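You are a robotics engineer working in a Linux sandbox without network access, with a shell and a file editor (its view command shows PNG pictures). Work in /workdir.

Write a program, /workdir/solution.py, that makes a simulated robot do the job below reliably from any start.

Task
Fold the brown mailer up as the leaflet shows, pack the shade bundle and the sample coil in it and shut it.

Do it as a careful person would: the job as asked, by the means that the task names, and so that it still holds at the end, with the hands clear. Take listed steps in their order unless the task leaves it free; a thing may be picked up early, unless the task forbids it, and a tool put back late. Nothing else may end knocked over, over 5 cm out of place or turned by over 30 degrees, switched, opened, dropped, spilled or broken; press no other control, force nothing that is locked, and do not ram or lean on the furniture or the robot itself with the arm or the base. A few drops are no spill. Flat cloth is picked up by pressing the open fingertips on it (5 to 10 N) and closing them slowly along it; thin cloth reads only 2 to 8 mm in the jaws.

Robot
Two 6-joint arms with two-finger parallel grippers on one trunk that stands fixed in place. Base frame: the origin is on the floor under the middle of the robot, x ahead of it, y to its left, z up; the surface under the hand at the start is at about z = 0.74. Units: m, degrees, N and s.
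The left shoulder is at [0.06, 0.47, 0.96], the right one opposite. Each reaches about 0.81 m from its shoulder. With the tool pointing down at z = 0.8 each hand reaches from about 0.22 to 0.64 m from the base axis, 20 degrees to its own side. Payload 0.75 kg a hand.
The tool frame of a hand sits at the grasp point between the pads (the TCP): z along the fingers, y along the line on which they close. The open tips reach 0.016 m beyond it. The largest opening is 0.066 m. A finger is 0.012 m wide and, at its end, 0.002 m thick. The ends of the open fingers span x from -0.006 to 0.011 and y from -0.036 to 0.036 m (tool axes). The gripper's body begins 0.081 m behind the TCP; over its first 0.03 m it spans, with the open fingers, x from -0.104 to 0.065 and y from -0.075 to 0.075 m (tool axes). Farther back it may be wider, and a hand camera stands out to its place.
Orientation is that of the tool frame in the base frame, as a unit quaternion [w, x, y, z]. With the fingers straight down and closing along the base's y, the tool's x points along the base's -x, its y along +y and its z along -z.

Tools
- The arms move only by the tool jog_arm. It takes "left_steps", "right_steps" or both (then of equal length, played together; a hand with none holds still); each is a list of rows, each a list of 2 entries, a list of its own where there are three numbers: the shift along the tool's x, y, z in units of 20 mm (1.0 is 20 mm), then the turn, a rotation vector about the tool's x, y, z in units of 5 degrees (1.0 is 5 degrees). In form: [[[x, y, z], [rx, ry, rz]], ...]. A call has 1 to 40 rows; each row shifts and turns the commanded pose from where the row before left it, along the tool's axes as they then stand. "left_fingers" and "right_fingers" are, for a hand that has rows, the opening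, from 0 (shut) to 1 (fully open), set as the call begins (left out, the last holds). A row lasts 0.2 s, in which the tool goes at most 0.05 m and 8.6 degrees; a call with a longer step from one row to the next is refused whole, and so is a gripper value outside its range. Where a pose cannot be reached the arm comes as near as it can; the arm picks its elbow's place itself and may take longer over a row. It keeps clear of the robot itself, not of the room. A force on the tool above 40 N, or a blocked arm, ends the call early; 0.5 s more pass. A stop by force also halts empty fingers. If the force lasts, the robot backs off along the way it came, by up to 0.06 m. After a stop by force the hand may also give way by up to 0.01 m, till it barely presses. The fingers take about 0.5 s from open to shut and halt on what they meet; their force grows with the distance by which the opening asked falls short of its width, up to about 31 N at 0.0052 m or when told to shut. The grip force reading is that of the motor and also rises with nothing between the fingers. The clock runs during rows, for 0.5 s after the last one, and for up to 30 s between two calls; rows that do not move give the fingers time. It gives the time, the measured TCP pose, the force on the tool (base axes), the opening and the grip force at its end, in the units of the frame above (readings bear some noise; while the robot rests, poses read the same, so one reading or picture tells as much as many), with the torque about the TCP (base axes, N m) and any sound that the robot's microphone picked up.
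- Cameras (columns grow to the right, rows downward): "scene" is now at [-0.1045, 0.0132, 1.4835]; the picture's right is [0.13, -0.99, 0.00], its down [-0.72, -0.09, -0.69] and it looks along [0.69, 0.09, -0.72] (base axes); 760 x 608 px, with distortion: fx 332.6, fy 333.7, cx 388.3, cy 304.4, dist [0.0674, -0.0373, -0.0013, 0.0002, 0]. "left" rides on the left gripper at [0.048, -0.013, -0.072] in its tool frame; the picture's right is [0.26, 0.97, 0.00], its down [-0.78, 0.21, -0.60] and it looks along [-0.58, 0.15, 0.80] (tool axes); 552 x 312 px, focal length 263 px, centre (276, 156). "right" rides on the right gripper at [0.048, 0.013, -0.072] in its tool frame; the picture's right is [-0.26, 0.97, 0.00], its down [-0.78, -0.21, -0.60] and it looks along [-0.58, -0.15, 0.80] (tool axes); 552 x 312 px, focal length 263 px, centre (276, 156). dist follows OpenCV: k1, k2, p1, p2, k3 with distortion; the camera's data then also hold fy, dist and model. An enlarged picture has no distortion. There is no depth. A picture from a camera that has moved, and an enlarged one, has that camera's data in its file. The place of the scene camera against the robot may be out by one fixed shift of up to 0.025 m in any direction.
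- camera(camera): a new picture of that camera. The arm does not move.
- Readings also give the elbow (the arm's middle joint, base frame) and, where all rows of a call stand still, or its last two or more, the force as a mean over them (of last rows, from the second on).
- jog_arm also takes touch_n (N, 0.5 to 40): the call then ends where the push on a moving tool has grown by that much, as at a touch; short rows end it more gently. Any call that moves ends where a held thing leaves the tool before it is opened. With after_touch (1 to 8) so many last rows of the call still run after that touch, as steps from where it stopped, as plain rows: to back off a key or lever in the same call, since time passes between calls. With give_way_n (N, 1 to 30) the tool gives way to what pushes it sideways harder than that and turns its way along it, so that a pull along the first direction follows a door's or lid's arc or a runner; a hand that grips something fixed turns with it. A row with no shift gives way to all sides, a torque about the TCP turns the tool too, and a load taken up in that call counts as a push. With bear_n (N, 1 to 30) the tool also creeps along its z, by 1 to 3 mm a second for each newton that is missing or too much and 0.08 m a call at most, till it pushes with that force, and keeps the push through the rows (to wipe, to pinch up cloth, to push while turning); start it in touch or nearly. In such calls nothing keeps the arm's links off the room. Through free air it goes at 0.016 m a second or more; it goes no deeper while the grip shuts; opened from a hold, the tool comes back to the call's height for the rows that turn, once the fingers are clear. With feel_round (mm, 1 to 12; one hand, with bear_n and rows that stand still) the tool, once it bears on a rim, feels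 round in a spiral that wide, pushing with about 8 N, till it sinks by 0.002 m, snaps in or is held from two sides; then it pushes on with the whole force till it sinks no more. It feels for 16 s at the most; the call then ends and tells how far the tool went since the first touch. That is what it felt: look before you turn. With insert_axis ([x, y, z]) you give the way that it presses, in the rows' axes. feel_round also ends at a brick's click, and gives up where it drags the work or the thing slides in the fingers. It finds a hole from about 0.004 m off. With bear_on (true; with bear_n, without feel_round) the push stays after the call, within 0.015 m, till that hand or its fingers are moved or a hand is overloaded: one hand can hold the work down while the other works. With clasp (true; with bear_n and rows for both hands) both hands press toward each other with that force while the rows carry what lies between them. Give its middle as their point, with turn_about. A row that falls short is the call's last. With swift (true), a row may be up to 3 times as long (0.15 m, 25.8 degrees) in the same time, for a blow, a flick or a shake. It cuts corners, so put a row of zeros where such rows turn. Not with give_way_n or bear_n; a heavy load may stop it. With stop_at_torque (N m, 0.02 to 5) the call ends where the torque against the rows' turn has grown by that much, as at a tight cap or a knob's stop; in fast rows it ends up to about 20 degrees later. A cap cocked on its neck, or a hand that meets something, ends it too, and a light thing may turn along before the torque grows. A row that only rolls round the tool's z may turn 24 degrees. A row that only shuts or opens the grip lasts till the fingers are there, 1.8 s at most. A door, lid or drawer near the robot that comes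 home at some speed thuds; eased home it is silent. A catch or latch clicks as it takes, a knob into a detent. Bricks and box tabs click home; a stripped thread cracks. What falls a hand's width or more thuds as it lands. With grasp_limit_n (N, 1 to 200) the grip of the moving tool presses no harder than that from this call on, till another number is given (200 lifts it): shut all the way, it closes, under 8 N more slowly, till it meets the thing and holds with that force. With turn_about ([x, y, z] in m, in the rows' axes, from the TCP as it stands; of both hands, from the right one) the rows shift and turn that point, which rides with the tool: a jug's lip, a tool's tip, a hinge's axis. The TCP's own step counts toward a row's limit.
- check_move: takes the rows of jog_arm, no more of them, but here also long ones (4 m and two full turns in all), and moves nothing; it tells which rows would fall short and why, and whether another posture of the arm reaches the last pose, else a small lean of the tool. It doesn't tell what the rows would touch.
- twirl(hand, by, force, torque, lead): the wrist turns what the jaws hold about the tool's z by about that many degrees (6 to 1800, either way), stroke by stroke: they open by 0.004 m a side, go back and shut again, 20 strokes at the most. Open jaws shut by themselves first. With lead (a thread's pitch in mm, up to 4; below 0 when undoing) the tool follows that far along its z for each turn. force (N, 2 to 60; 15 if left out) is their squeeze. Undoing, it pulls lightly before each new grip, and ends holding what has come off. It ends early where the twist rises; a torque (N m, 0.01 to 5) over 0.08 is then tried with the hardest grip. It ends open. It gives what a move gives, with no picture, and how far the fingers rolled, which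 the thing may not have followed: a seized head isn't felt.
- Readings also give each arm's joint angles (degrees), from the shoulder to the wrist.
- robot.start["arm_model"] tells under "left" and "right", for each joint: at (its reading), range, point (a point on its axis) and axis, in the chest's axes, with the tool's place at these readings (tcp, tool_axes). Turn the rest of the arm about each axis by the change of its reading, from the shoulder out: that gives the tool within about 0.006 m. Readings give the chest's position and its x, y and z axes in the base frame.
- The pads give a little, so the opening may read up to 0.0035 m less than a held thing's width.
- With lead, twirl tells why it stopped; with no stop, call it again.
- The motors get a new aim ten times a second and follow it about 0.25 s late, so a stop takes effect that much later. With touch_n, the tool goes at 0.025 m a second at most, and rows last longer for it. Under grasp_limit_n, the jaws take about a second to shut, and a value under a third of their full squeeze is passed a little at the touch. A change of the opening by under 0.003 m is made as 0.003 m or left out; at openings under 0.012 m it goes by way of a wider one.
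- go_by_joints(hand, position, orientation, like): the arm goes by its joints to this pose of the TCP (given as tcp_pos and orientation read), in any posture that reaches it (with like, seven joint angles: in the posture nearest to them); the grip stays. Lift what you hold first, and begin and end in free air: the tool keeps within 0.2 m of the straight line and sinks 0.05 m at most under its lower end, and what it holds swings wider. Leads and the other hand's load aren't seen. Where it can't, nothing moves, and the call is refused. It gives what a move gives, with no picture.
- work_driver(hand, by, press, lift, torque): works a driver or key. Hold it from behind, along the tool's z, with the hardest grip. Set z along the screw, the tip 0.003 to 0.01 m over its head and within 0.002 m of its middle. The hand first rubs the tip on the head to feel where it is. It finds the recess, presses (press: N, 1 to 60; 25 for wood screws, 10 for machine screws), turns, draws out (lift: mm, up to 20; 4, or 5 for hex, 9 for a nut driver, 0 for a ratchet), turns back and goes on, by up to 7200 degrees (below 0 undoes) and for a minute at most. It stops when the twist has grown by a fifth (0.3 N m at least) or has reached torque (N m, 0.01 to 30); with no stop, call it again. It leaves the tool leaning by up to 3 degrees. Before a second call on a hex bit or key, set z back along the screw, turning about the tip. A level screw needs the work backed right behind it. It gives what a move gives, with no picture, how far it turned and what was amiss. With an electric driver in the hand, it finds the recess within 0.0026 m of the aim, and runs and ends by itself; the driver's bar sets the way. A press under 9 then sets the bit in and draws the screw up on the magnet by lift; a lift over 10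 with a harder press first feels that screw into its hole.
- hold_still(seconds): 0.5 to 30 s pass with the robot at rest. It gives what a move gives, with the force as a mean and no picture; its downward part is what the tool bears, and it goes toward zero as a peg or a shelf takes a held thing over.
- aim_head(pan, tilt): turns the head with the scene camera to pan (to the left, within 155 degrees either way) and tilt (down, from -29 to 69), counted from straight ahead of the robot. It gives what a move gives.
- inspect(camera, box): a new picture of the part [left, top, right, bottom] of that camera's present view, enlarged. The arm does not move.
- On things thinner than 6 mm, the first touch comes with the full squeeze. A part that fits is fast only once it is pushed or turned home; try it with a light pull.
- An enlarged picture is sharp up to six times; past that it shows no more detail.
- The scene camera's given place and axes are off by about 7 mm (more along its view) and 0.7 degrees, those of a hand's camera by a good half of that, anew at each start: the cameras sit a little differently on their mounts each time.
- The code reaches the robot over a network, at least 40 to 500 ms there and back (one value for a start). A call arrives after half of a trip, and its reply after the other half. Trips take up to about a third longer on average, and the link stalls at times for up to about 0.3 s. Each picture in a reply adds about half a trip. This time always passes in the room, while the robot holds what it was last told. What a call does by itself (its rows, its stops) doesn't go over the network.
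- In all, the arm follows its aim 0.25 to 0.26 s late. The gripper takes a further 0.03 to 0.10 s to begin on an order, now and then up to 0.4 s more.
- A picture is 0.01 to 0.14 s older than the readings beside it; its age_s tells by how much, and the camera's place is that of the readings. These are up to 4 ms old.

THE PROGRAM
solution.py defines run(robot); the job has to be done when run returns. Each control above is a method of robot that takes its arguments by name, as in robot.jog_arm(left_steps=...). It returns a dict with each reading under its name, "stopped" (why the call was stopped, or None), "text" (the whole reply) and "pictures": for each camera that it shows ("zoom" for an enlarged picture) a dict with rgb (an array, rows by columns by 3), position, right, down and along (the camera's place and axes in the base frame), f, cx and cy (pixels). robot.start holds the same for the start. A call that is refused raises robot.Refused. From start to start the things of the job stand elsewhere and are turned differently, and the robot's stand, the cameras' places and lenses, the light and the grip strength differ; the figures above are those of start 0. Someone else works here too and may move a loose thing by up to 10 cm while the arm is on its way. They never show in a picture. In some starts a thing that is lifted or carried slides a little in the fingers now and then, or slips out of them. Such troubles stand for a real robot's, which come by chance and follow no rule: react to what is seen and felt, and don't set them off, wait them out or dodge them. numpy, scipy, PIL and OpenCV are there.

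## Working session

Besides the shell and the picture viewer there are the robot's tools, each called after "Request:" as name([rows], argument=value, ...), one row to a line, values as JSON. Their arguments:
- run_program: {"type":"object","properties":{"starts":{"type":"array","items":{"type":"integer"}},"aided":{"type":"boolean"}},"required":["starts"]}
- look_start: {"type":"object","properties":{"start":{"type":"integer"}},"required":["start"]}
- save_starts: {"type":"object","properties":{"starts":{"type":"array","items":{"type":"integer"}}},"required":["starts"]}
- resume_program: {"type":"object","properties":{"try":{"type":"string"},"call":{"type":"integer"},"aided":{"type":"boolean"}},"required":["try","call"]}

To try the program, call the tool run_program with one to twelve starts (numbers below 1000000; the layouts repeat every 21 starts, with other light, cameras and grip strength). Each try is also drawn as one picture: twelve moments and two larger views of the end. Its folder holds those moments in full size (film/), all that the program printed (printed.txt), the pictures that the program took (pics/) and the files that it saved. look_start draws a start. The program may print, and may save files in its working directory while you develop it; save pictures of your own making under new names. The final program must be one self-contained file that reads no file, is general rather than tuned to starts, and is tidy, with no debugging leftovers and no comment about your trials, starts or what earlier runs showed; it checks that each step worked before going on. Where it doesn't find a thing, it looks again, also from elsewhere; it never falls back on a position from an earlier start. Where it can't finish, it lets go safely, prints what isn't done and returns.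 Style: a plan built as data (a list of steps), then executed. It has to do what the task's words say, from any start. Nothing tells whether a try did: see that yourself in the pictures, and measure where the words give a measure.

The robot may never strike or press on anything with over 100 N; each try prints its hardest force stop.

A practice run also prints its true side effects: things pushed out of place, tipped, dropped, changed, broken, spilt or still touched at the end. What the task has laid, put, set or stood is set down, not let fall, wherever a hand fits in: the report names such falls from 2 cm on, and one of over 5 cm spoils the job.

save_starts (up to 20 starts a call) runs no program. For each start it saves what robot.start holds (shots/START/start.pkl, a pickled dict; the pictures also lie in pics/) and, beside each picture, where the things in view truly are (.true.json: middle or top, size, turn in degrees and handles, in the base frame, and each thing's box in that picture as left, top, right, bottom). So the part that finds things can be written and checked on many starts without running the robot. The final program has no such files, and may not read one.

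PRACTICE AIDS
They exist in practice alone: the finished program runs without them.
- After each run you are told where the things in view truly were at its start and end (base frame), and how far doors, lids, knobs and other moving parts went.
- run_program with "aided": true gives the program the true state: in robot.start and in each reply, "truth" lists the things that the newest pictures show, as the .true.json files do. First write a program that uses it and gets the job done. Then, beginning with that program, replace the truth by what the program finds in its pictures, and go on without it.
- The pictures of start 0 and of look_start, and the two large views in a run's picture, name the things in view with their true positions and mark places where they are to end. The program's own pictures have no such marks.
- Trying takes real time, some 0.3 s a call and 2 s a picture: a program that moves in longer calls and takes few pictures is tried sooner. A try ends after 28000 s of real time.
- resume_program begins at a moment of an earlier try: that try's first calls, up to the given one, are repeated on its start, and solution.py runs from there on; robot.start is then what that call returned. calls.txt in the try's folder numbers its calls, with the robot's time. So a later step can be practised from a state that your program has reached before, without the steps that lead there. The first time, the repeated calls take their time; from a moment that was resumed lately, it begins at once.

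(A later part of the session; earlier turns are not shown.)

```bash
cd /workdir; ls; wc -l src/*.py; cat src/g_plan.py; cat dev/mk.py; cat dev/dbg2.py
```

```text
dev
last.sh
log.sh
pics
runs
shots
solution.py
src
start0
   55 src/a_base.py
  243 src/b_arm.py
  114 src/c_model.py
  318 src/d_see.py
   77 src/e_job.py
  585 src/f_steps.py
   91 src/g_plan.py
 1483 total
# ---------------------------------------------------------------- the plan

Step = namedtuple('Step', 'goal act details done tries', defaults=(4,))


def make_plan(job):
    """Stages of steps in the leaflet's order. A step names its goal, the act that achieves it, and how that is checked."""
    left, right = job.left, job.right

    def past(panel, angle):
        return lambda: job.mailer[panel] > angle

    def noted(fact):
        return lambda: fact in job.done

    def rolled(arm):
        return (job.done & {f'rolled {arm.side}', f'locked {arm.side}'} and job.mailer[arm.side + ' outer'] > 80
                and job.mailer[arm.side + ' top'] + job.mailer[arm.side + ' inner'] > 168)

    def upright():
        return job.mailer['back'] > (82 if 'nudged' in job.done else 87.5) or job.mailer['right outer'] > 80

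    def ears(arm):
        return [Step(f'fold in the {arm.side} {wall} ear', fold_ear, (arm, wall), past(f'{arm.side} {wall} ear', 60))
                for wall in ('front', 'back')]

    def side_wall(arm):
        return [Step(f'roll the {arm.side} side wall over', roll_side, (arm,), partial(rolled, arm), 6),
                Step(f'lock the {arm.side} side wall', seat_side, (arm,), noted(f'locked {arm.side}'))]

    def wing(arm):
        name = arm.side + ' wing'
        return [Step(f'fold the {name}', fold_wing, (arm,), past(name, 50)),
                Step(f'crease the {name}', crease_wing, (arm,), past(name, 87))]

    def packing(name):
        return Step(f'pack the {name}', pack, (name,), lambda: name in job.packed)
    face = Step('turn the mailer to face the robot', face_robot, (), lambda: job.holder or lies_at(job.mailer, FACING, .04, 12))
    return [
        [Step('find the blank', find_blank, (), lambda: job.mailer),
         Step('calibrate the arms', calibrate, (), lambda: job.mounts)],
        [*(Step(f'move the {name} out of the way', make_room, (name,), noted('room for ' + name), 6) for name in GOODS),
         Step('lay the blank crosswise', slide_blank, (),
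              lambda: job.mailer['front'] > 30 or lies_at(job.mailer, crosswise(job.mailer), .012, 6), 10),
         Step('fold up the front wall', raise_front, (), past('front', 55)),
         Step('lift the back wall', lift_back, (), past('back', 30)),
         Step('fold up the back wall', raise_back, (), past('back', 78))],
        [face, *ears(left), *ears(right), Step('set the back wall upright', right_back, (), upright, 8),
         *side_wall(right), *side_wall(left)],
        [face, *map(packing, GOODS)],
        [face, Step('fold the tuck flap', fold_tuck, (right,), past('tuck', 50)), *wing(right), *wing(left)],
        [Step('shut the lid', shut_lid, (left,), past('lid', 86))]]


def carry_out(job, step):
    """Does a step and looks at the outcome. Tells whether the robot is still able to go on."""
    try:
        step.act(job, *step.details)
        review(job)
        return True
    except Trouble as trouble:
        print(f'Could not {step.goal}: {trouble}')
    for _ in range(3):
        try:
            recover(job)
            return True
        except Trouble as trouble:
            print(f'Could not recover: {trouble}')
    return False


def complete(job, stage):
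    """Works on the first step of a stage that does not hold until all do. Returns the step that it gave up on, if any."""
    tries = Counter()
    while True:
        step = next((step for step in stage if not step.done()), None)
        if step is None or tries[step.goal] == step.tries:
            return step
        tries[step.goal] += 1
        if not carry_out(job, step):
            return step


def run(robot):
    job = Job(robot)
    for stage in make_plan(job):
        failed = complete(job, stage)
        if failed:
            print(f'Not done: {failed.goal}, and all that follows it.')
            carry_out(job, Step('let go of the mailer', hands_off, (), None))
            return
"""mk.py [RUN:CALL] step step ... -> solution.py (dev build)"""
import sys,glob,base64,os
a=sys.argv[1:]; state=''
if ':' in a[0] and a[0][0].isdigit():
    r,n=a.pop(0).split(':'); d=glob.glob('/workdir/runs/%03d_*'%int(r.split('_')[0]) if '_' not in r else '/workdir/runs/'+r)[0]; state=base64.b64encode(open('%s/state_%s.pkl'%(d,n),'rb').read()).decode(); print('resume',d[9:],n)
s=''.join(open(f).read() for f in sorted(glob.glob('/workdir/src/[a-g]_*.py')))+open('/workdir/dev/dbg2.py').read()
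if os.path.exists('/workdir/dev/x.py'): s+=open('/workdir/dev/x.py').read()
open('/workdir/solution.py','w').write(s+'\nSTEPS=%r\nSTATE=%r\n'%(a,state))
import pickle,base64,traceback,copy
np.set_printoptions(precision=1,suppress=True,linewidth=200)
_LOG=globals().get('LOGFILE') or open('log.txt','w')
def print(*a):
    _LOG.write(' '.join(str(x) for x in a)+'\n'); _LOG.flush()
NAMES={'front':'front wall','back':'back wall','lid':'lid','tuck':'tuck flap'}; SHORT={'front':'F','back':'B','lid':'Lid','tuck':'T'}
for _s in SIDES:
    for _a,_b,_k in(('front ear','front ear','fe'),('back ear','back ear','be'),('outer','outer wall','o'),('top','wall top','t'),('inner','inner wall','i'),('wing','lid wing','w')):
        NAMES[_s+' '+_a]=_s+' '+_b; SHORT[_s+' '+_a]=_s[0].upper()+_k
def true_mailer(r,m):
    T={t['name']:t for t in r.get('truth',[])}; m=m or Mailer(0,0,0); c={}
    for k,n in NAMES.items():
        if 'brown mailer '+n in T: c[k]=T['brown mailer '+n]['now']
    if 'brown mailer' in T:
        b=T['brown mailer']; c.update(x=b['centre'][0],y=b['centre'][1],yaw=b['yaw'],tilt=b['tilt'])
        if 'brown mailer right outer wall' in T and 'brown mailer left outer wall' in T:
            d=np.subtract(T['brown mailer right outer wall']['pivot'],T['brown mailer left outer wall']['pivot']); c['yaw']=np.degrees(np.arctan2(d[1],d[0]))
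    if GAUGE and 'x' in c:
        mine,true=GAUGE; p=mine.at(*true.local(np.array([c['x'],c['y'],TABLE]))); c.update(x=p[0],y=p[1],yaw=c['yaw']+wrap(mine['yaw']-true['yaw']))
    return m.changed(c)
GAUGE=[]
def show(m): return 'M(%.0f,%.0f,%.1f%s) '%(m['x']*1e3,m['y']*1e3,m['yaw'],' t%.0f'%m['tilt'] if m.state.get('tilt') else '')+' '.join('%s=%.0f'%(k,m[n]) for n,k in SHORT.items() if abs(m[n])>.9)
REC=[]
_call=Rig.call
def call(self,name,**k):
    r=_call(self,name,**k); self.n=getattr(self,'n',0)+1; self.last=r
    self.true=true_mailer(r,getattr(self,'true',None)) if 'truth' in r else getattr(self,'true',None)
    for t in r.get('truth',[]):
        if t['name'] in('shade bundle','sample coil'): self.job.__dict__.setdefault('true_things',{})[t['name'].split()[1]]=(*t['centre'][:2],t['yaw'],t['centre'][2],t.get('tilt'))
    if name=='jog_arm':
        for a in self.arms.values():
            rr=k.get(a.side+'_steps')
            if rr: REC.append((self.n,a.side,a.planned-a.bias,a.q,a.drift,a.chain.weight(a.planned),a.push,sum(np.abs(x).max()<1e-6 for x in rr),len(rr),a.force,a.chain.inverse(*a.command,a.q)))
    snd=[l for l in r['text'].split('\n') if l and not l.startswith(('left_','right_','time_s','chest','head pan','taken','left joints','right joints','stops so far')) and 'times; it has' not in l]
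    if snd and name not in('camera','inspect'): print('  [%d]'%self.n,' | '.join(snd)[:200])
    if name=='jog_arm' and self.job.mailer:
        m=self.true or self.job.mailer; o=''
        for a in self.arms.values():
            if a.side+'_steps' in k or np.abs(a.push).max()>1: o+='%s %s e%s F%s '%(a.side[0],((a.tip-m.at(0,0))@m.axes*1e3).round().astype(int),((a.tip-a.aim[0])@m.axes*1e3).round().astype(int),(a.force@m.axes).round().astype(int))
        print(('[%d]' if getattr(self,'verbose',0) else '~[%d]')%self.n,' '.join(o.split()),show(m))
    return r
Rig.call=call
_move=Rig.move
def move(self,ways,step=.02,grip=None,pause=0):
    if getattr(self,'verbose',0)<2: return _move(self,ways,step,grip,pause)
    for i in range(min(len(w) for w in ways.values())): _move(self,{a:[w[i]] for a,w in ways.items()},step,grip if i==0 else None)
Rig.move=move
def snap(job,w=150,at=(0,20,30)):
    c=job.scene; u,v=project(c,job.mailer.at(*at)[None])[0]
    return job.rig.call('inspect',camera='scene',box=[int(u-w/2),int(v-w*.4),int(u+w/2),int(v+w*.4)])
LOOKS=[]
def keep(kind,job,cam,**k):
    LOOKS.append(dict(kind=kind,n=job.rig.n,step=getattr(job,'goal',''),camera={**cam,'rgb':cv2.imencode('.jpg',cam['rgb'],[1,97])[1]},true=job.rig.true and job.rig.true.state,things=dict(getattr(job,'true_things',{})),guess=job.mailer and job.mailer.state,before=job.seen and job.seen.state,**k))
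def differs(m,t):
    d=t.local(m.at(0,0)); return 'e(%.1f %.1f %.1f) '%(d[0],d[1],wrap(m['yaw']-t['yaw']))+' '.join('%s~%.0f'%(k,m[n]) for n,k in SHORT.items() if abs(m[n]-t[n])>(2.5 if n=='back' else 4 if n=='lid' else 22 if 'ear' in n else 8))
_refine=refine
def refine(m,view):
    r=_refine(m,view); JOB.met=r[1]; keep('look',JOB,view.camera,found=r[0].state,met=r[1])
    if r[1]<=SURE: print('   !! poor look %.2f'%r[1],show(r[0]))
    return r
_fit_hands=fit_hands
def fit_hands(shots,blank):
    JOB.shots=shots; r=_fit_hands(shots,blank); t=JOB.rig.true; print('   cal %.2f'%r[2],t and differs(r[0],t),[np.degrees(r[1][s][0]) for s in SIDES])
    if t: GAUGE[:]=r[0],t
    return r
_locate=locate
def locate(picture,name,floor=TABLE):
    r=_locate(picture,name,floor)
    if floor==TABLE:
        keep('find' if isinstance(picture,View) else 'near',JOB,picture.camera,name=name); t=getattr(JOB,'true_things',{}).get(name)
        print('   see',name,r and (r.spot[:2]*1e3,round(r.yaw),bool(r.whole)),t and np.array(t[:3])*[1e3,1e3,1])
    return r
class AidedJob(Job):
    def look(self):
        Job0.look(self); t=self.rig.true
        print('[%d] look %.2f'%(self.rig.n,self.met),*((differs(self.mailer,t),show(t)) if t else (show(self.mailer),)),*sorted(self.packed))
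Job0=Job
def save(job,i):
    shots=job.__dict__.pop('shots',None)
    if shots: pickle.dump([(s.arm.side,s.picture.camera,s.reading,s.q) for s in shots],open('shots.pkl','wb'))
    plain=lambda o,skip:{k:v for k,v in vars(o).items() if k not in skip}
    d=dict(job=plain(job,('rig','left','right','mailer','holder','seen')),gauge=[g.state for g in GAUGE],holder=job.holder and job.holder.side,mailer=job.mailer and job.mailer.state,true=job.rig.true and job.rig.true.state,n=job.rig.n,arms={s:plain(a,('chain',)) for s,a in job.rig.arms.items()},chains={s:vars(a.chain) for s,a in job.rig.arms.items()})
    d['job']={k:({**v,'rgb':None} if k=='scene' and v else v) for k,v in d['job'].items()}
    pickle.dump(d,open('state_%s.pkl'%i,'wb'))
def load(job,d):
    vars(job).update(d['job']); job.mailer=job.seen=Mailer(0,0,0,d['mailer']); GAUGE[:]=[Mailer(0,0,0,g) for g in d.get('gauge',[])]; job.scene['rgb']=np.zeros((608,760,3),np.uint8); job.rig.n=d['n']; job.rig.true=d['true'] and Mailer(0,0,0,d['true']); job.holder=job.rig.arms.get(d.get('holder'))
    for s,a in job.rig.arms.items(): vars(a).update(d['arms'][s]); vars(a.chain).update(d['chains'][s])
_carry=carry_out
class Enough(BaseException): pass
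def carry_out(job,step):
    if any(s.startswith('until:') and s[6:] in step.goal for s in STEPS): raise Enough
    job.goal=step.goal; print('==',job.rig.n,step.goal); job.rig.verbose=max([0]+[s.count('!') for s in STEPS if s.startswith('v:') and s[2:].strip('!') in step.goal])
    r=_carry(job,step); save(job,job.rig.n); return r
_run=run
def run(robot):
    global Job,JOB
    JOB=job=AidedJob(robot); job.rig.job=job; job.rig.n=0; job.rig.true=None; Job=lambda r:job
    if STATE: load(job,pickle.loads(base64.b64decode(STATE)))
    try:
        for s in STEPS:
            if s=='plan': _run(robot)
            elif not s.startswith(('until:','v:')):
                job.rig.verbose=s.count('!'); s=s.strip('!'); print('==',s); eval(s if '(' in s else s+'(job)',{**globals(),'job':job}); save(job,job.rig.n); print('   saved',job.rig.n)
    except Enough: print('enough',job.rig.n)
    except Exception: print(traceback.format_exc()[-500:])
    pickle.dump(LOOKS,open('looks.pkl','wb'))
    if not hasattr(robot,'fake'): robot.aim_head(pan=150,tilt=0); robot.camera(camera='scene')
```

```bash
cd /workdir; cat src/a_base.py src/b_arm.py src/c_model.py
```

```text
"""Folds the brown mailer as its leaflet shows, packs the shade bundle and the sample coil, and shuts it."""
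import re
from collections import Counter, namedtuple
from functools import partial

import cv2
import numpy as np
from scipy.optimize import least_squares
from scipy.spatial.transform import Rotation

TABLE = .74
UP = np.array([0, 0, 1.])
SIDES = ('left', 'right')


class Trouble(Exception):
    """A step did not go as planned."""


def unit(v):
    return np.asarray(v, float) / np.linalg.norm(v)


def turn(v):
    return Rotation.from_rotvec(v).as_matrix()


def rotvec(R):
    return Rotation.from_matrix(R).as_rotvec()


def sin(degrees):
    return np.sin(np.radians(degrees))


def cos(degrees):
    return np.cos(np.radians(degrees))


def wrap(degrees, period=360):
    return (degrees + period / 2) % period - period / 2


def tool(lean, tilt, face):
    """Tool axes for a hand that leans by tilt degrees toward the level direction lean, its camera side toward face."""
    return pointing(-UP * cos(tilt) - unit([*lean[:2], 0]) * sin(tilt), face)


def pointing(way, face):
    """Tool axes for fingers that point along way, the hand's camera side toward face."""
    z = unit(way)
    y = unit(np.cross(z, face))
    return np.column_stack([np.cross(y, z), y, z])


# ---------------------------------------------------------------- arms

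TIP = np.array([.003, 0, .0165])
JOINTS = [0, 1, 3, 4, 5, 6]
SAG = np.radians([0, 1.138, 1.081, 4.2, 2.7, 0])
FRICTION = np.radians([.247, .673, .40, .14, .1, .32])
STIFFNESS = np.array([80, 350, 270, 80, 80, 14.])


class Chain:
    """Kinematics of one arm, from the robot's arm model."""

    def __init__(self, start, side):
        model = start['arm_model'][side]
        chest, origin = np.array(start['chest axes']).T, np.array(start['chest position'])
        self.zero, self.limits = np.radians(model['at'])[JOINTS], np.radians(model['range'])[JOINTS]
        self.points = np.array(model['point'])[JOINTS] @ chest.T + origin
        self.axes = np.array([unit(chest @ model['axis'][j]) for j in JOINTS])
        self.tcp = chest @ model['tcp'] + origin
        self.tool = turn(rotvec(chest @ np.array(model['tool_axes']).T))

    def forward(self, q):
        """TCP, tool axes, and the joints' points and axes."""
        R, t, points, axes = np.eye(3), np.zeros(3), [], []
        for point, axis, step in zip(self.points, self.axes, turn(self.axes * (q - self.zero)[:, None])):
            points.append(R @ point + t)
            axes.append(R @ axis)
            R, t = R @ step, t + R @ (point - step @ point)
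        return R @ self.tcp + t, R @ self.tool, np.array(points), np.array(axes)

    def inverse(self, p, R, q):
        """Joint angles near q for a TCP pose, or None."""
        for _ in range(60):
            p1, R1, points, axes = self.forward(q)
            error = np.r_[p - p1, .2 * rotvec(R @ R1.T)]
            if np.linalg.norm(error) < 1e-4:
                return q
            J = np.r_[np.cross(axes, p1 - points).T, .2 * axes.T]
            step = np.linalg.solve(J.T @ J + 2e-5 * np.eye(6), J.T @ error)
            q = np.clip(q + step * min(1, .4 / np.abs(step).max()), *self.limits.T)
        return None

    def posture(self, p, R):
        """Joint angles for a TCP pose with the elbow up and the wrist bent down, or None."""
        for forearm, roll in ((0, 0), (0, 130), (0, -130), (100, 0), (100, -130), (-100, 130), (-100, 0)):
            q = self.inverse(p, R, np.radians([40, 25, 80, forearm, 60, roll]))
            if q is not None and q[4] > 0:
                return q
        return None

    def weight(self, q):
        p, R, points, axes = self.forward(q)
        torque = np.zeros(6)
        for centre, mass, n in ((points[2], .8, 2), (points[4], .6, 3), (p - R[:, 2] * .1, 1.2, 6)):
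            torque[:n] -= mass * np.cross(axes[:n], centre - points[:n])[:, 2]
        return torque


class Arm:
    """Turns wanted fingertip poses and forces into rows, allowing for joint offsets, sag, friction and give."""

    def __init__(self, start, side):
        self.side, self.chain = side, Chain(start, side)
        self.sign = 1 if side == 'left' else -1
        self.bias, self.point, self.opening = np.zeros(6), TIP, 1.
        self.read(start)
        self.rest(self.chain.forward(self.q - SAG * self.chain.weight(self.q))[:2])

    def read(self, reply):
        w, x, y, z = reply[self.side + '_orientation']
        self.reading = np.array(reply[self.side + '_tcp_pos']), Rotation.from_quat([x, y, z, w]).as_matrix()
        self.q = np.radians(reply[self.side + '_joint angles'])[JOINTS]
        self.force, self.gap = np.array(reply[self.side + '_ft_force']), reply[self.side + '_finger_gap']

    def rest(self, command):
        """Takes up planning from where the arm is, with the given pose as its standing command."""
        self.command, self.planned = command, self.q + self.bias
        self.push, self.give, self.drift = np.zeros(3), np.zeros(6), np.zeros(6)

    def corrected(self, reading, q, bias):
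        """True TCP pose for a read one, given the joints' offsets."""
        p0, R0 = self.chain.forward(q)[:2]
        p1, R1 = self.chain.forward(q + bias)[:2]
        return reading[0] + p1 - p0, R1 @ R0.T @ reading[1]

    @property
    def tip(self):
        p, R = self.corrected(self.reading, self.q, self.bias)
        return p + R @ self.point

    @property
    def aim(self):
        p, R = self.chain.forward(self.planned)[:2]
        return p + R @ self.point, R

    def finger(self, R, toward, gap):
        """Makes the fingertip that lies toward a direction the working point."""
        self.point = TIP + [0, np.sign(R[:, 1] @ toward) * gap / 2, 0]

    def row(self, q, push):
        """The pose to command for the arm to stand at q and exert push."""
        p, R, points, axes = self.chain.forward(q)
        give = np.cross(axes, p + R @ self.point - points) @ push / STIFFNESS
        self.drift = np.clip(self.drift + (q + give - self.planned - self.give) / np.radians(.1), -1, 1)
        self.planned, self.push, self.give = q, push, give
        weight = self.chain.weight(q)
        friction = FRICTION * [1, max(.4, abs(weight[1] - give[1] * STIFFNESS[1] / 12)), 1, 1, 1, 1]
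        return self.chain.forward(q - self.bias - SAG * weight + friction * self.drift + give)[:2]

    def steps(self, poses):
        """Rows of jog_arm that lead the command through poses."""
        rows = []
        for p, R in poses:
            (p0, R0), self.command = self.command, (p, R)
            rows.append([(R0.T @ (p - p0) / .02).tolist(), (np.degrees(rotvec(R0.T @ R)) / 5).tolist()])
        return rows

    def length(self, p, R, push, step):
        """Rows that a straight move takes."""
        p0, R0 = self.aim
        return max(np.linalg.norm(p - p0) / step, np.linalg.norm(rotvec(R0.T @ R)) / np.radians(5),
                   np.linalg.norm(push - self.push) / 4)

    def line(self, p, R, push, count):
        (p0, R0), push0, rows = self.aim, self.push, []
        for k in np.arange(1, count + 1) / count:
            Rk = R0 @ turn(rotvec(R0.T @ R) * k)
            q = self.chain.inverse(p0 + (p - p0) * k - Rk @ self.point, Rk, self.planned)
            if q is None or np.abs(q - self.planned).max() > .4:
                raise Trouble(f'the {self.side} arm cannot follow its path')
            rows.append(self.row(q, push0 + (push - push0) * k))
        return rows

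    def swing(self, p, R):
        """Rows that bring the hand to a pose by its joints, never lower than the ends of the move."""
        goal, start = self.chain.posture(p - R @ self.point, R), self.planned
        if goal is None:
            raise Trouble(f'the {self.side} arm cannot reach its place')
        floor, poses = min(p[2], self.aim[0][2]), []
        for k in np.linspace(0, 1, 81)[1:]:
            q = start + (goal - start) * k
            pk, Rk = self.chain.forward(q)[:2]
            lifted = self.chain.inverse(pk + UP * max(0, floor - (pk + Rk @ self.point)[2]), Rk, q)
            poses.append(q if lifted is None else lifted)
        rows = []
        for q, after in zip(poses, poses[1:] + [None]):
            (p0, R0), (p1, R1) = self.chain.forward(self.planned)[:2], self.chain.forward(q if after is None else after)[:2]
            if after is None or np.linalg.norm(p1 - p0) > .03 or np.linalg.norm(rotvec(R0.T @ R1)) > np.radians(7):
                rows.append(self.row(q, np.zeros(3)))
        return rows


class Rig:
    """Both arms. A waypoint is (fingertip place, tool axes) or (fingertip place, tool axes, force to exert)."""

    def __init__(self, robot):
        self.robot, self.heard, self.carrier = robot, '', None
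        self.arms = {side: Arm(robot.start, side) for side in SIDES}

    def call(self, name, **arguments):
        try:
            reply = getattr(self.robot, name)(**arguments)
        except self.robot.Refused as refusal:
            raise Trouble(f'{name} was refused: {refusal}')
        if 'left_tcp_pos' in reply:
            for arm in self.arms.values():
                arm.read(reply)
        self.heard += reply['text']
        return reply

    def play(self, poses, grip, pause=0, **options):
        """Commands the poses row by row. A brushed flap that leaves the fingers ends a call, but not the move."""
        count, done, moving = max(len(own) for own in poses.values()) + pause, 0, list(poses)
        poses = {arm: (poses.get(arm) or [arm.command]) for arm in self.arms.values()}
        while done < count:
            arguments = {}
            for arm in moving:
                arguments[arm.side + '_steps'] = arm.steps((poses[arm] + poses[arm][-1:] * count)[done:min(done + 40, count)])
                if arm in grip:
                    arm.opening = arguments[arm.side + '_fingers'] = float(grip[arm])
            stopped = self.call('jog_arm', **arguments, **options)['stopped']
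            if not stopped:
                done += 40
            elif 'left the tool' in stopped and not self.carrier:
                row = re.search(r'row (\d+)', stopped)
                done = min(done + int(row.group(1)), count - 1) if row else count - 1
                for arm, own in poses.items():
                    arm.command = own[min(max(done - 1, 0), len(own) - 1)]
                self.anchor(*poses)
            else:
                self.halt(f'a move was stopped: {stopped}')

    def plan(self, make, grip, pause=0):
        """Plays the rows that make() gives; if they cannot be made, the arms' plans stay as they were."""
        before = [(arm, dict(vars(arm))) for arm in self.arms.values()]
        try:
            rows = make()
        except Trouble:
            for arm, state in before:
                vars(arm).update(state)
            raise
        self.play(rows, grip or {}, pause)

    def move(self, ways, step=.02, grip=None, pause=0):
        """Leads one arm or both, in time with each other, along straight lines through their waypoints."""
        def make():
            rows = {arm: [] for arm in ways}
            for points in zip(*ways.values()):
                points = [(np.asarray(w[0], float), w[1], np.asarray(w[2] if len(w) > 2 else (0, 0, 0), float)) for w in points]
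                count = int(max(arm.length(*w, step) for arm, w in zip(ways, points))) + 1
                for arm, w in zip(ways, points):
                    rows[arm] += arm.line(*w, count)
            return rows
        self.plan(make, grip, pause)

    def swing(self, poses, grip=None):
        """Takes one hand or both to poses in free air."""
        self.plan(lambda: {arm: arm.swing(np.asarray(p, float), R) for arm, (p, R) in poses.items()}, grip)
        self.anchor(*(arm for arm in poses if np.linalg.norm(arm.tip - arm.aim[0]) > .006))

    def send(self, arm):
        p, R = arm.command
        x, y, z, w = Rotation.from_matrix(R).as_quat().tolist()
        return self.call('go_by_joints', hand=arm.side, position=p.tolist(), orientation=[w, x, y, z],
                         like=np.degrees(np.insert(arm.q, 2, 0)).tolist())

    def anchor(self, *arms):
        """Sends the planned commands as absolute poses, so that later rows start from known ones. A stop undoes both arms'."""
        for _ in range(3):
            if not any(self.send(arm)['stopped'] for arm in arms):
                return
            arms = self.arms.values()
        self.halt('an arm does not get to its place')

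    def halt(self, reason):
        for arm in self.arms.values():
            arm.rest(arm.reading)
        raise Trouble(reason)

    def grip(self, openings, limit=200):
        self.play({arm: [] for arm in openings}, openings, 4 if limit == 200 else 8, grasp_limit_n=limit)


# ---------------------------------------------------------------- the mailer

CARD = .0028
PLACE = ['x', 'y', 'yaw']

# Size, height at which the colour's outline lies, and the floor that a good gets in the mailer: the coil goes on the bundle.
Good = namedtuple('Good', 'width length level floor')
GOODS = {'bundle': Good(.041, .11, .017, CARD), 'coil': Good(.054, .054, .01, CARD + .017)}


def mirrored(half):
    return half + [(-x, y) for x, y in half[::-1]]


def panel_table():
    """Panels of the flat blank in mm: name -> (parent, point on the crease, outward direction, outline)."""
    ear = [(90, 55), (133.3, 55.2), (137, 58.8), (137, 91.6), (112.5, 106.6), (90, 107.9)]
    wing = [(82.2, 113.6), (88, 114), (97, 116.7), (105.7, 122.3), (115.3, 131.5), (123.4, 141.9), (131.8, 154.6), (131.8, 185.3), (82.2, 202.9)]
    panels = {
        'base': (None, None, None, mirrored([(93.3, -51.5), (93.3, 51.5)])),
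        'front': ('base', (0, -51.5), (0, -1), mirrored([(4, -99), (9, -103), (10.5, -109.5), (90, -109.5), (90, -51.5)])),
        'back': ('base', (0, 51.5), (0, 1), mirrored([(90, 51.5), (90, 110.3)])),
        'lid': ('back', (0, 110.3), (0, 1), mirrored([(82.2, 110.3), (82.2, 210)])),
        'tuck': ('lid', (0, 210), (0, 1), mirrored([(77.5, 210), (77.5, 242), (74, 252), (68.6, 257.6), (62.4, 260.5), (56, 261.7)]))}
    for s, side in ((-1, 'left'), (1, 'right')):
        for name, parent, x, outline in (
                ('front ear', 'front', 90, [(x, -y) for x, y in ear]),
                ('back ear', 'back', 90, ear),
                ('wing', 'lid', 82.2, wing),
                ('outer', 'base', 93.3, [(93.3, -52.2), (152.3, -52.2), (152.3, 52.2), (93.3, 52.2)]),
                ('top', side + ' outer', 152.3, [(152.3, -48.5), (159.1, -48.5), (159.1, 48.5), (152.3, 48.5)]),
                ('inner', side + ' top', 159.1, [(159.1, -48.5), (215.6, -45.7), (215.6, 45.7), (159.1, 48.5)])):
            panels[side + ' ' + name] = (parent, (s * x, 0), (s, 0), [(s * x, y) for x, y in outline])
    return panels


PANELS = panel_table()
FLAPS = [name for name in PANELS if name != 'base']
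HINGES = np.array([(*PANELS[name][1], 0) for name in FLAPS]) / 1e3
HINGE_AXES = np.cross([(*PANELS[name][2], 0) for name in FLAPS], UP)


class Mailer:
    """Place (x, y, yaw in degrees) and crease angles of the mailer."""

    def __init__(self, x, y, yaw, angles=()):
        self.state = {'x': x, 'y': y, 'yaw': yaw, **dict.fromkeys(FLAPS, 0.), **dict(angles)}

    def changed(self, changes):
        return Mailer(0, 0, 0, {**self.state, **changes})

    def plus(self, names, steps):
        return self.changed({name: self[name] + step for name, step in zip(names, steps)})

    def __getitem__(self, name):
        return self.state[name]

    @property
    def axes(self):
        return turn(UP * np.radians(self.state['yaw']))

    def at(self, x, y, z=0):
        """Base-frame point for mailer coordinates in mm, z counted from the table."""
        return np.array([self.state['x'], self.state['y'], TABLE]) + self.axes @ np.array([x, y, z]) / 1e3

    def local(self, point):
        return (point - self.at(0, 0)) @ self.axes * 1e3

    def way(self, x, y, z=0):
        """Base-frame vector for one in the mailer's axes."""
        return self.axes @ np.array([x, y, z], float)

    def frames(self):
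        """Rotation and shift that carry each panel's flat coordinates (m, from the card's middle) to the base frame."""
        out = {'base': (self.axes, self.at(0, 0) + UP * CARD / 2)}
        for name, point, fold in zip(FLAPS, HINGES, turn(HINGE_AXES * np.radians([[self[name]] for name in FLAPS]))):
            R, t = out[PANELS[name][0]]
            out[name] = (R @ fold, t + R @ (point - fold @ point))
        return out

    def on(self, panel, x, y, z=0):
        """Base-frame point for flat coordinates in mm that ride with a panel; z counts from its middle, inward."""
        R, t = self.frames()[panel]
        return t + R @ np.array([x, y, z]) / 1e3

    def along(self, panel, x, y, z=0):
        """Base-frame vector for one in a panel's own axes."""
        return self.frames()[panel][0] @ np.array([x, y, z], float)


def lies_at(mailer, goal, metres, degrees):
    return np.linalg.norm(mailer.at(0, 25) - goal.at(0, 25)) < metres and abs(wrap(mailer['yaw'] - goal['yaw'])) < degrees


class Crease:
    """A crease on the table: a point of it, and the level direction in which its panel lies when flat."""

    def __init__(self, point, out):
        self.point, self.out = point, out

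    def turned(self, angle):
        return turn(np.cross(self.out, UP) * np.radians(angle))

    def way(self, angle, along, across):
        """Vector with parts along the panel and across it, inward, when the panel stands at angle."""
        return self.turned(angle) @ (self.out * along + UP * across)

    def at(self, angle, along, across=0):
        return self.point + self.way(angle, along, across) / 1e3

    def angle(self, point):
        return np.degrees(np.arctan2((point - self.point) @ UP, (point - self.point) @ self.out))
```

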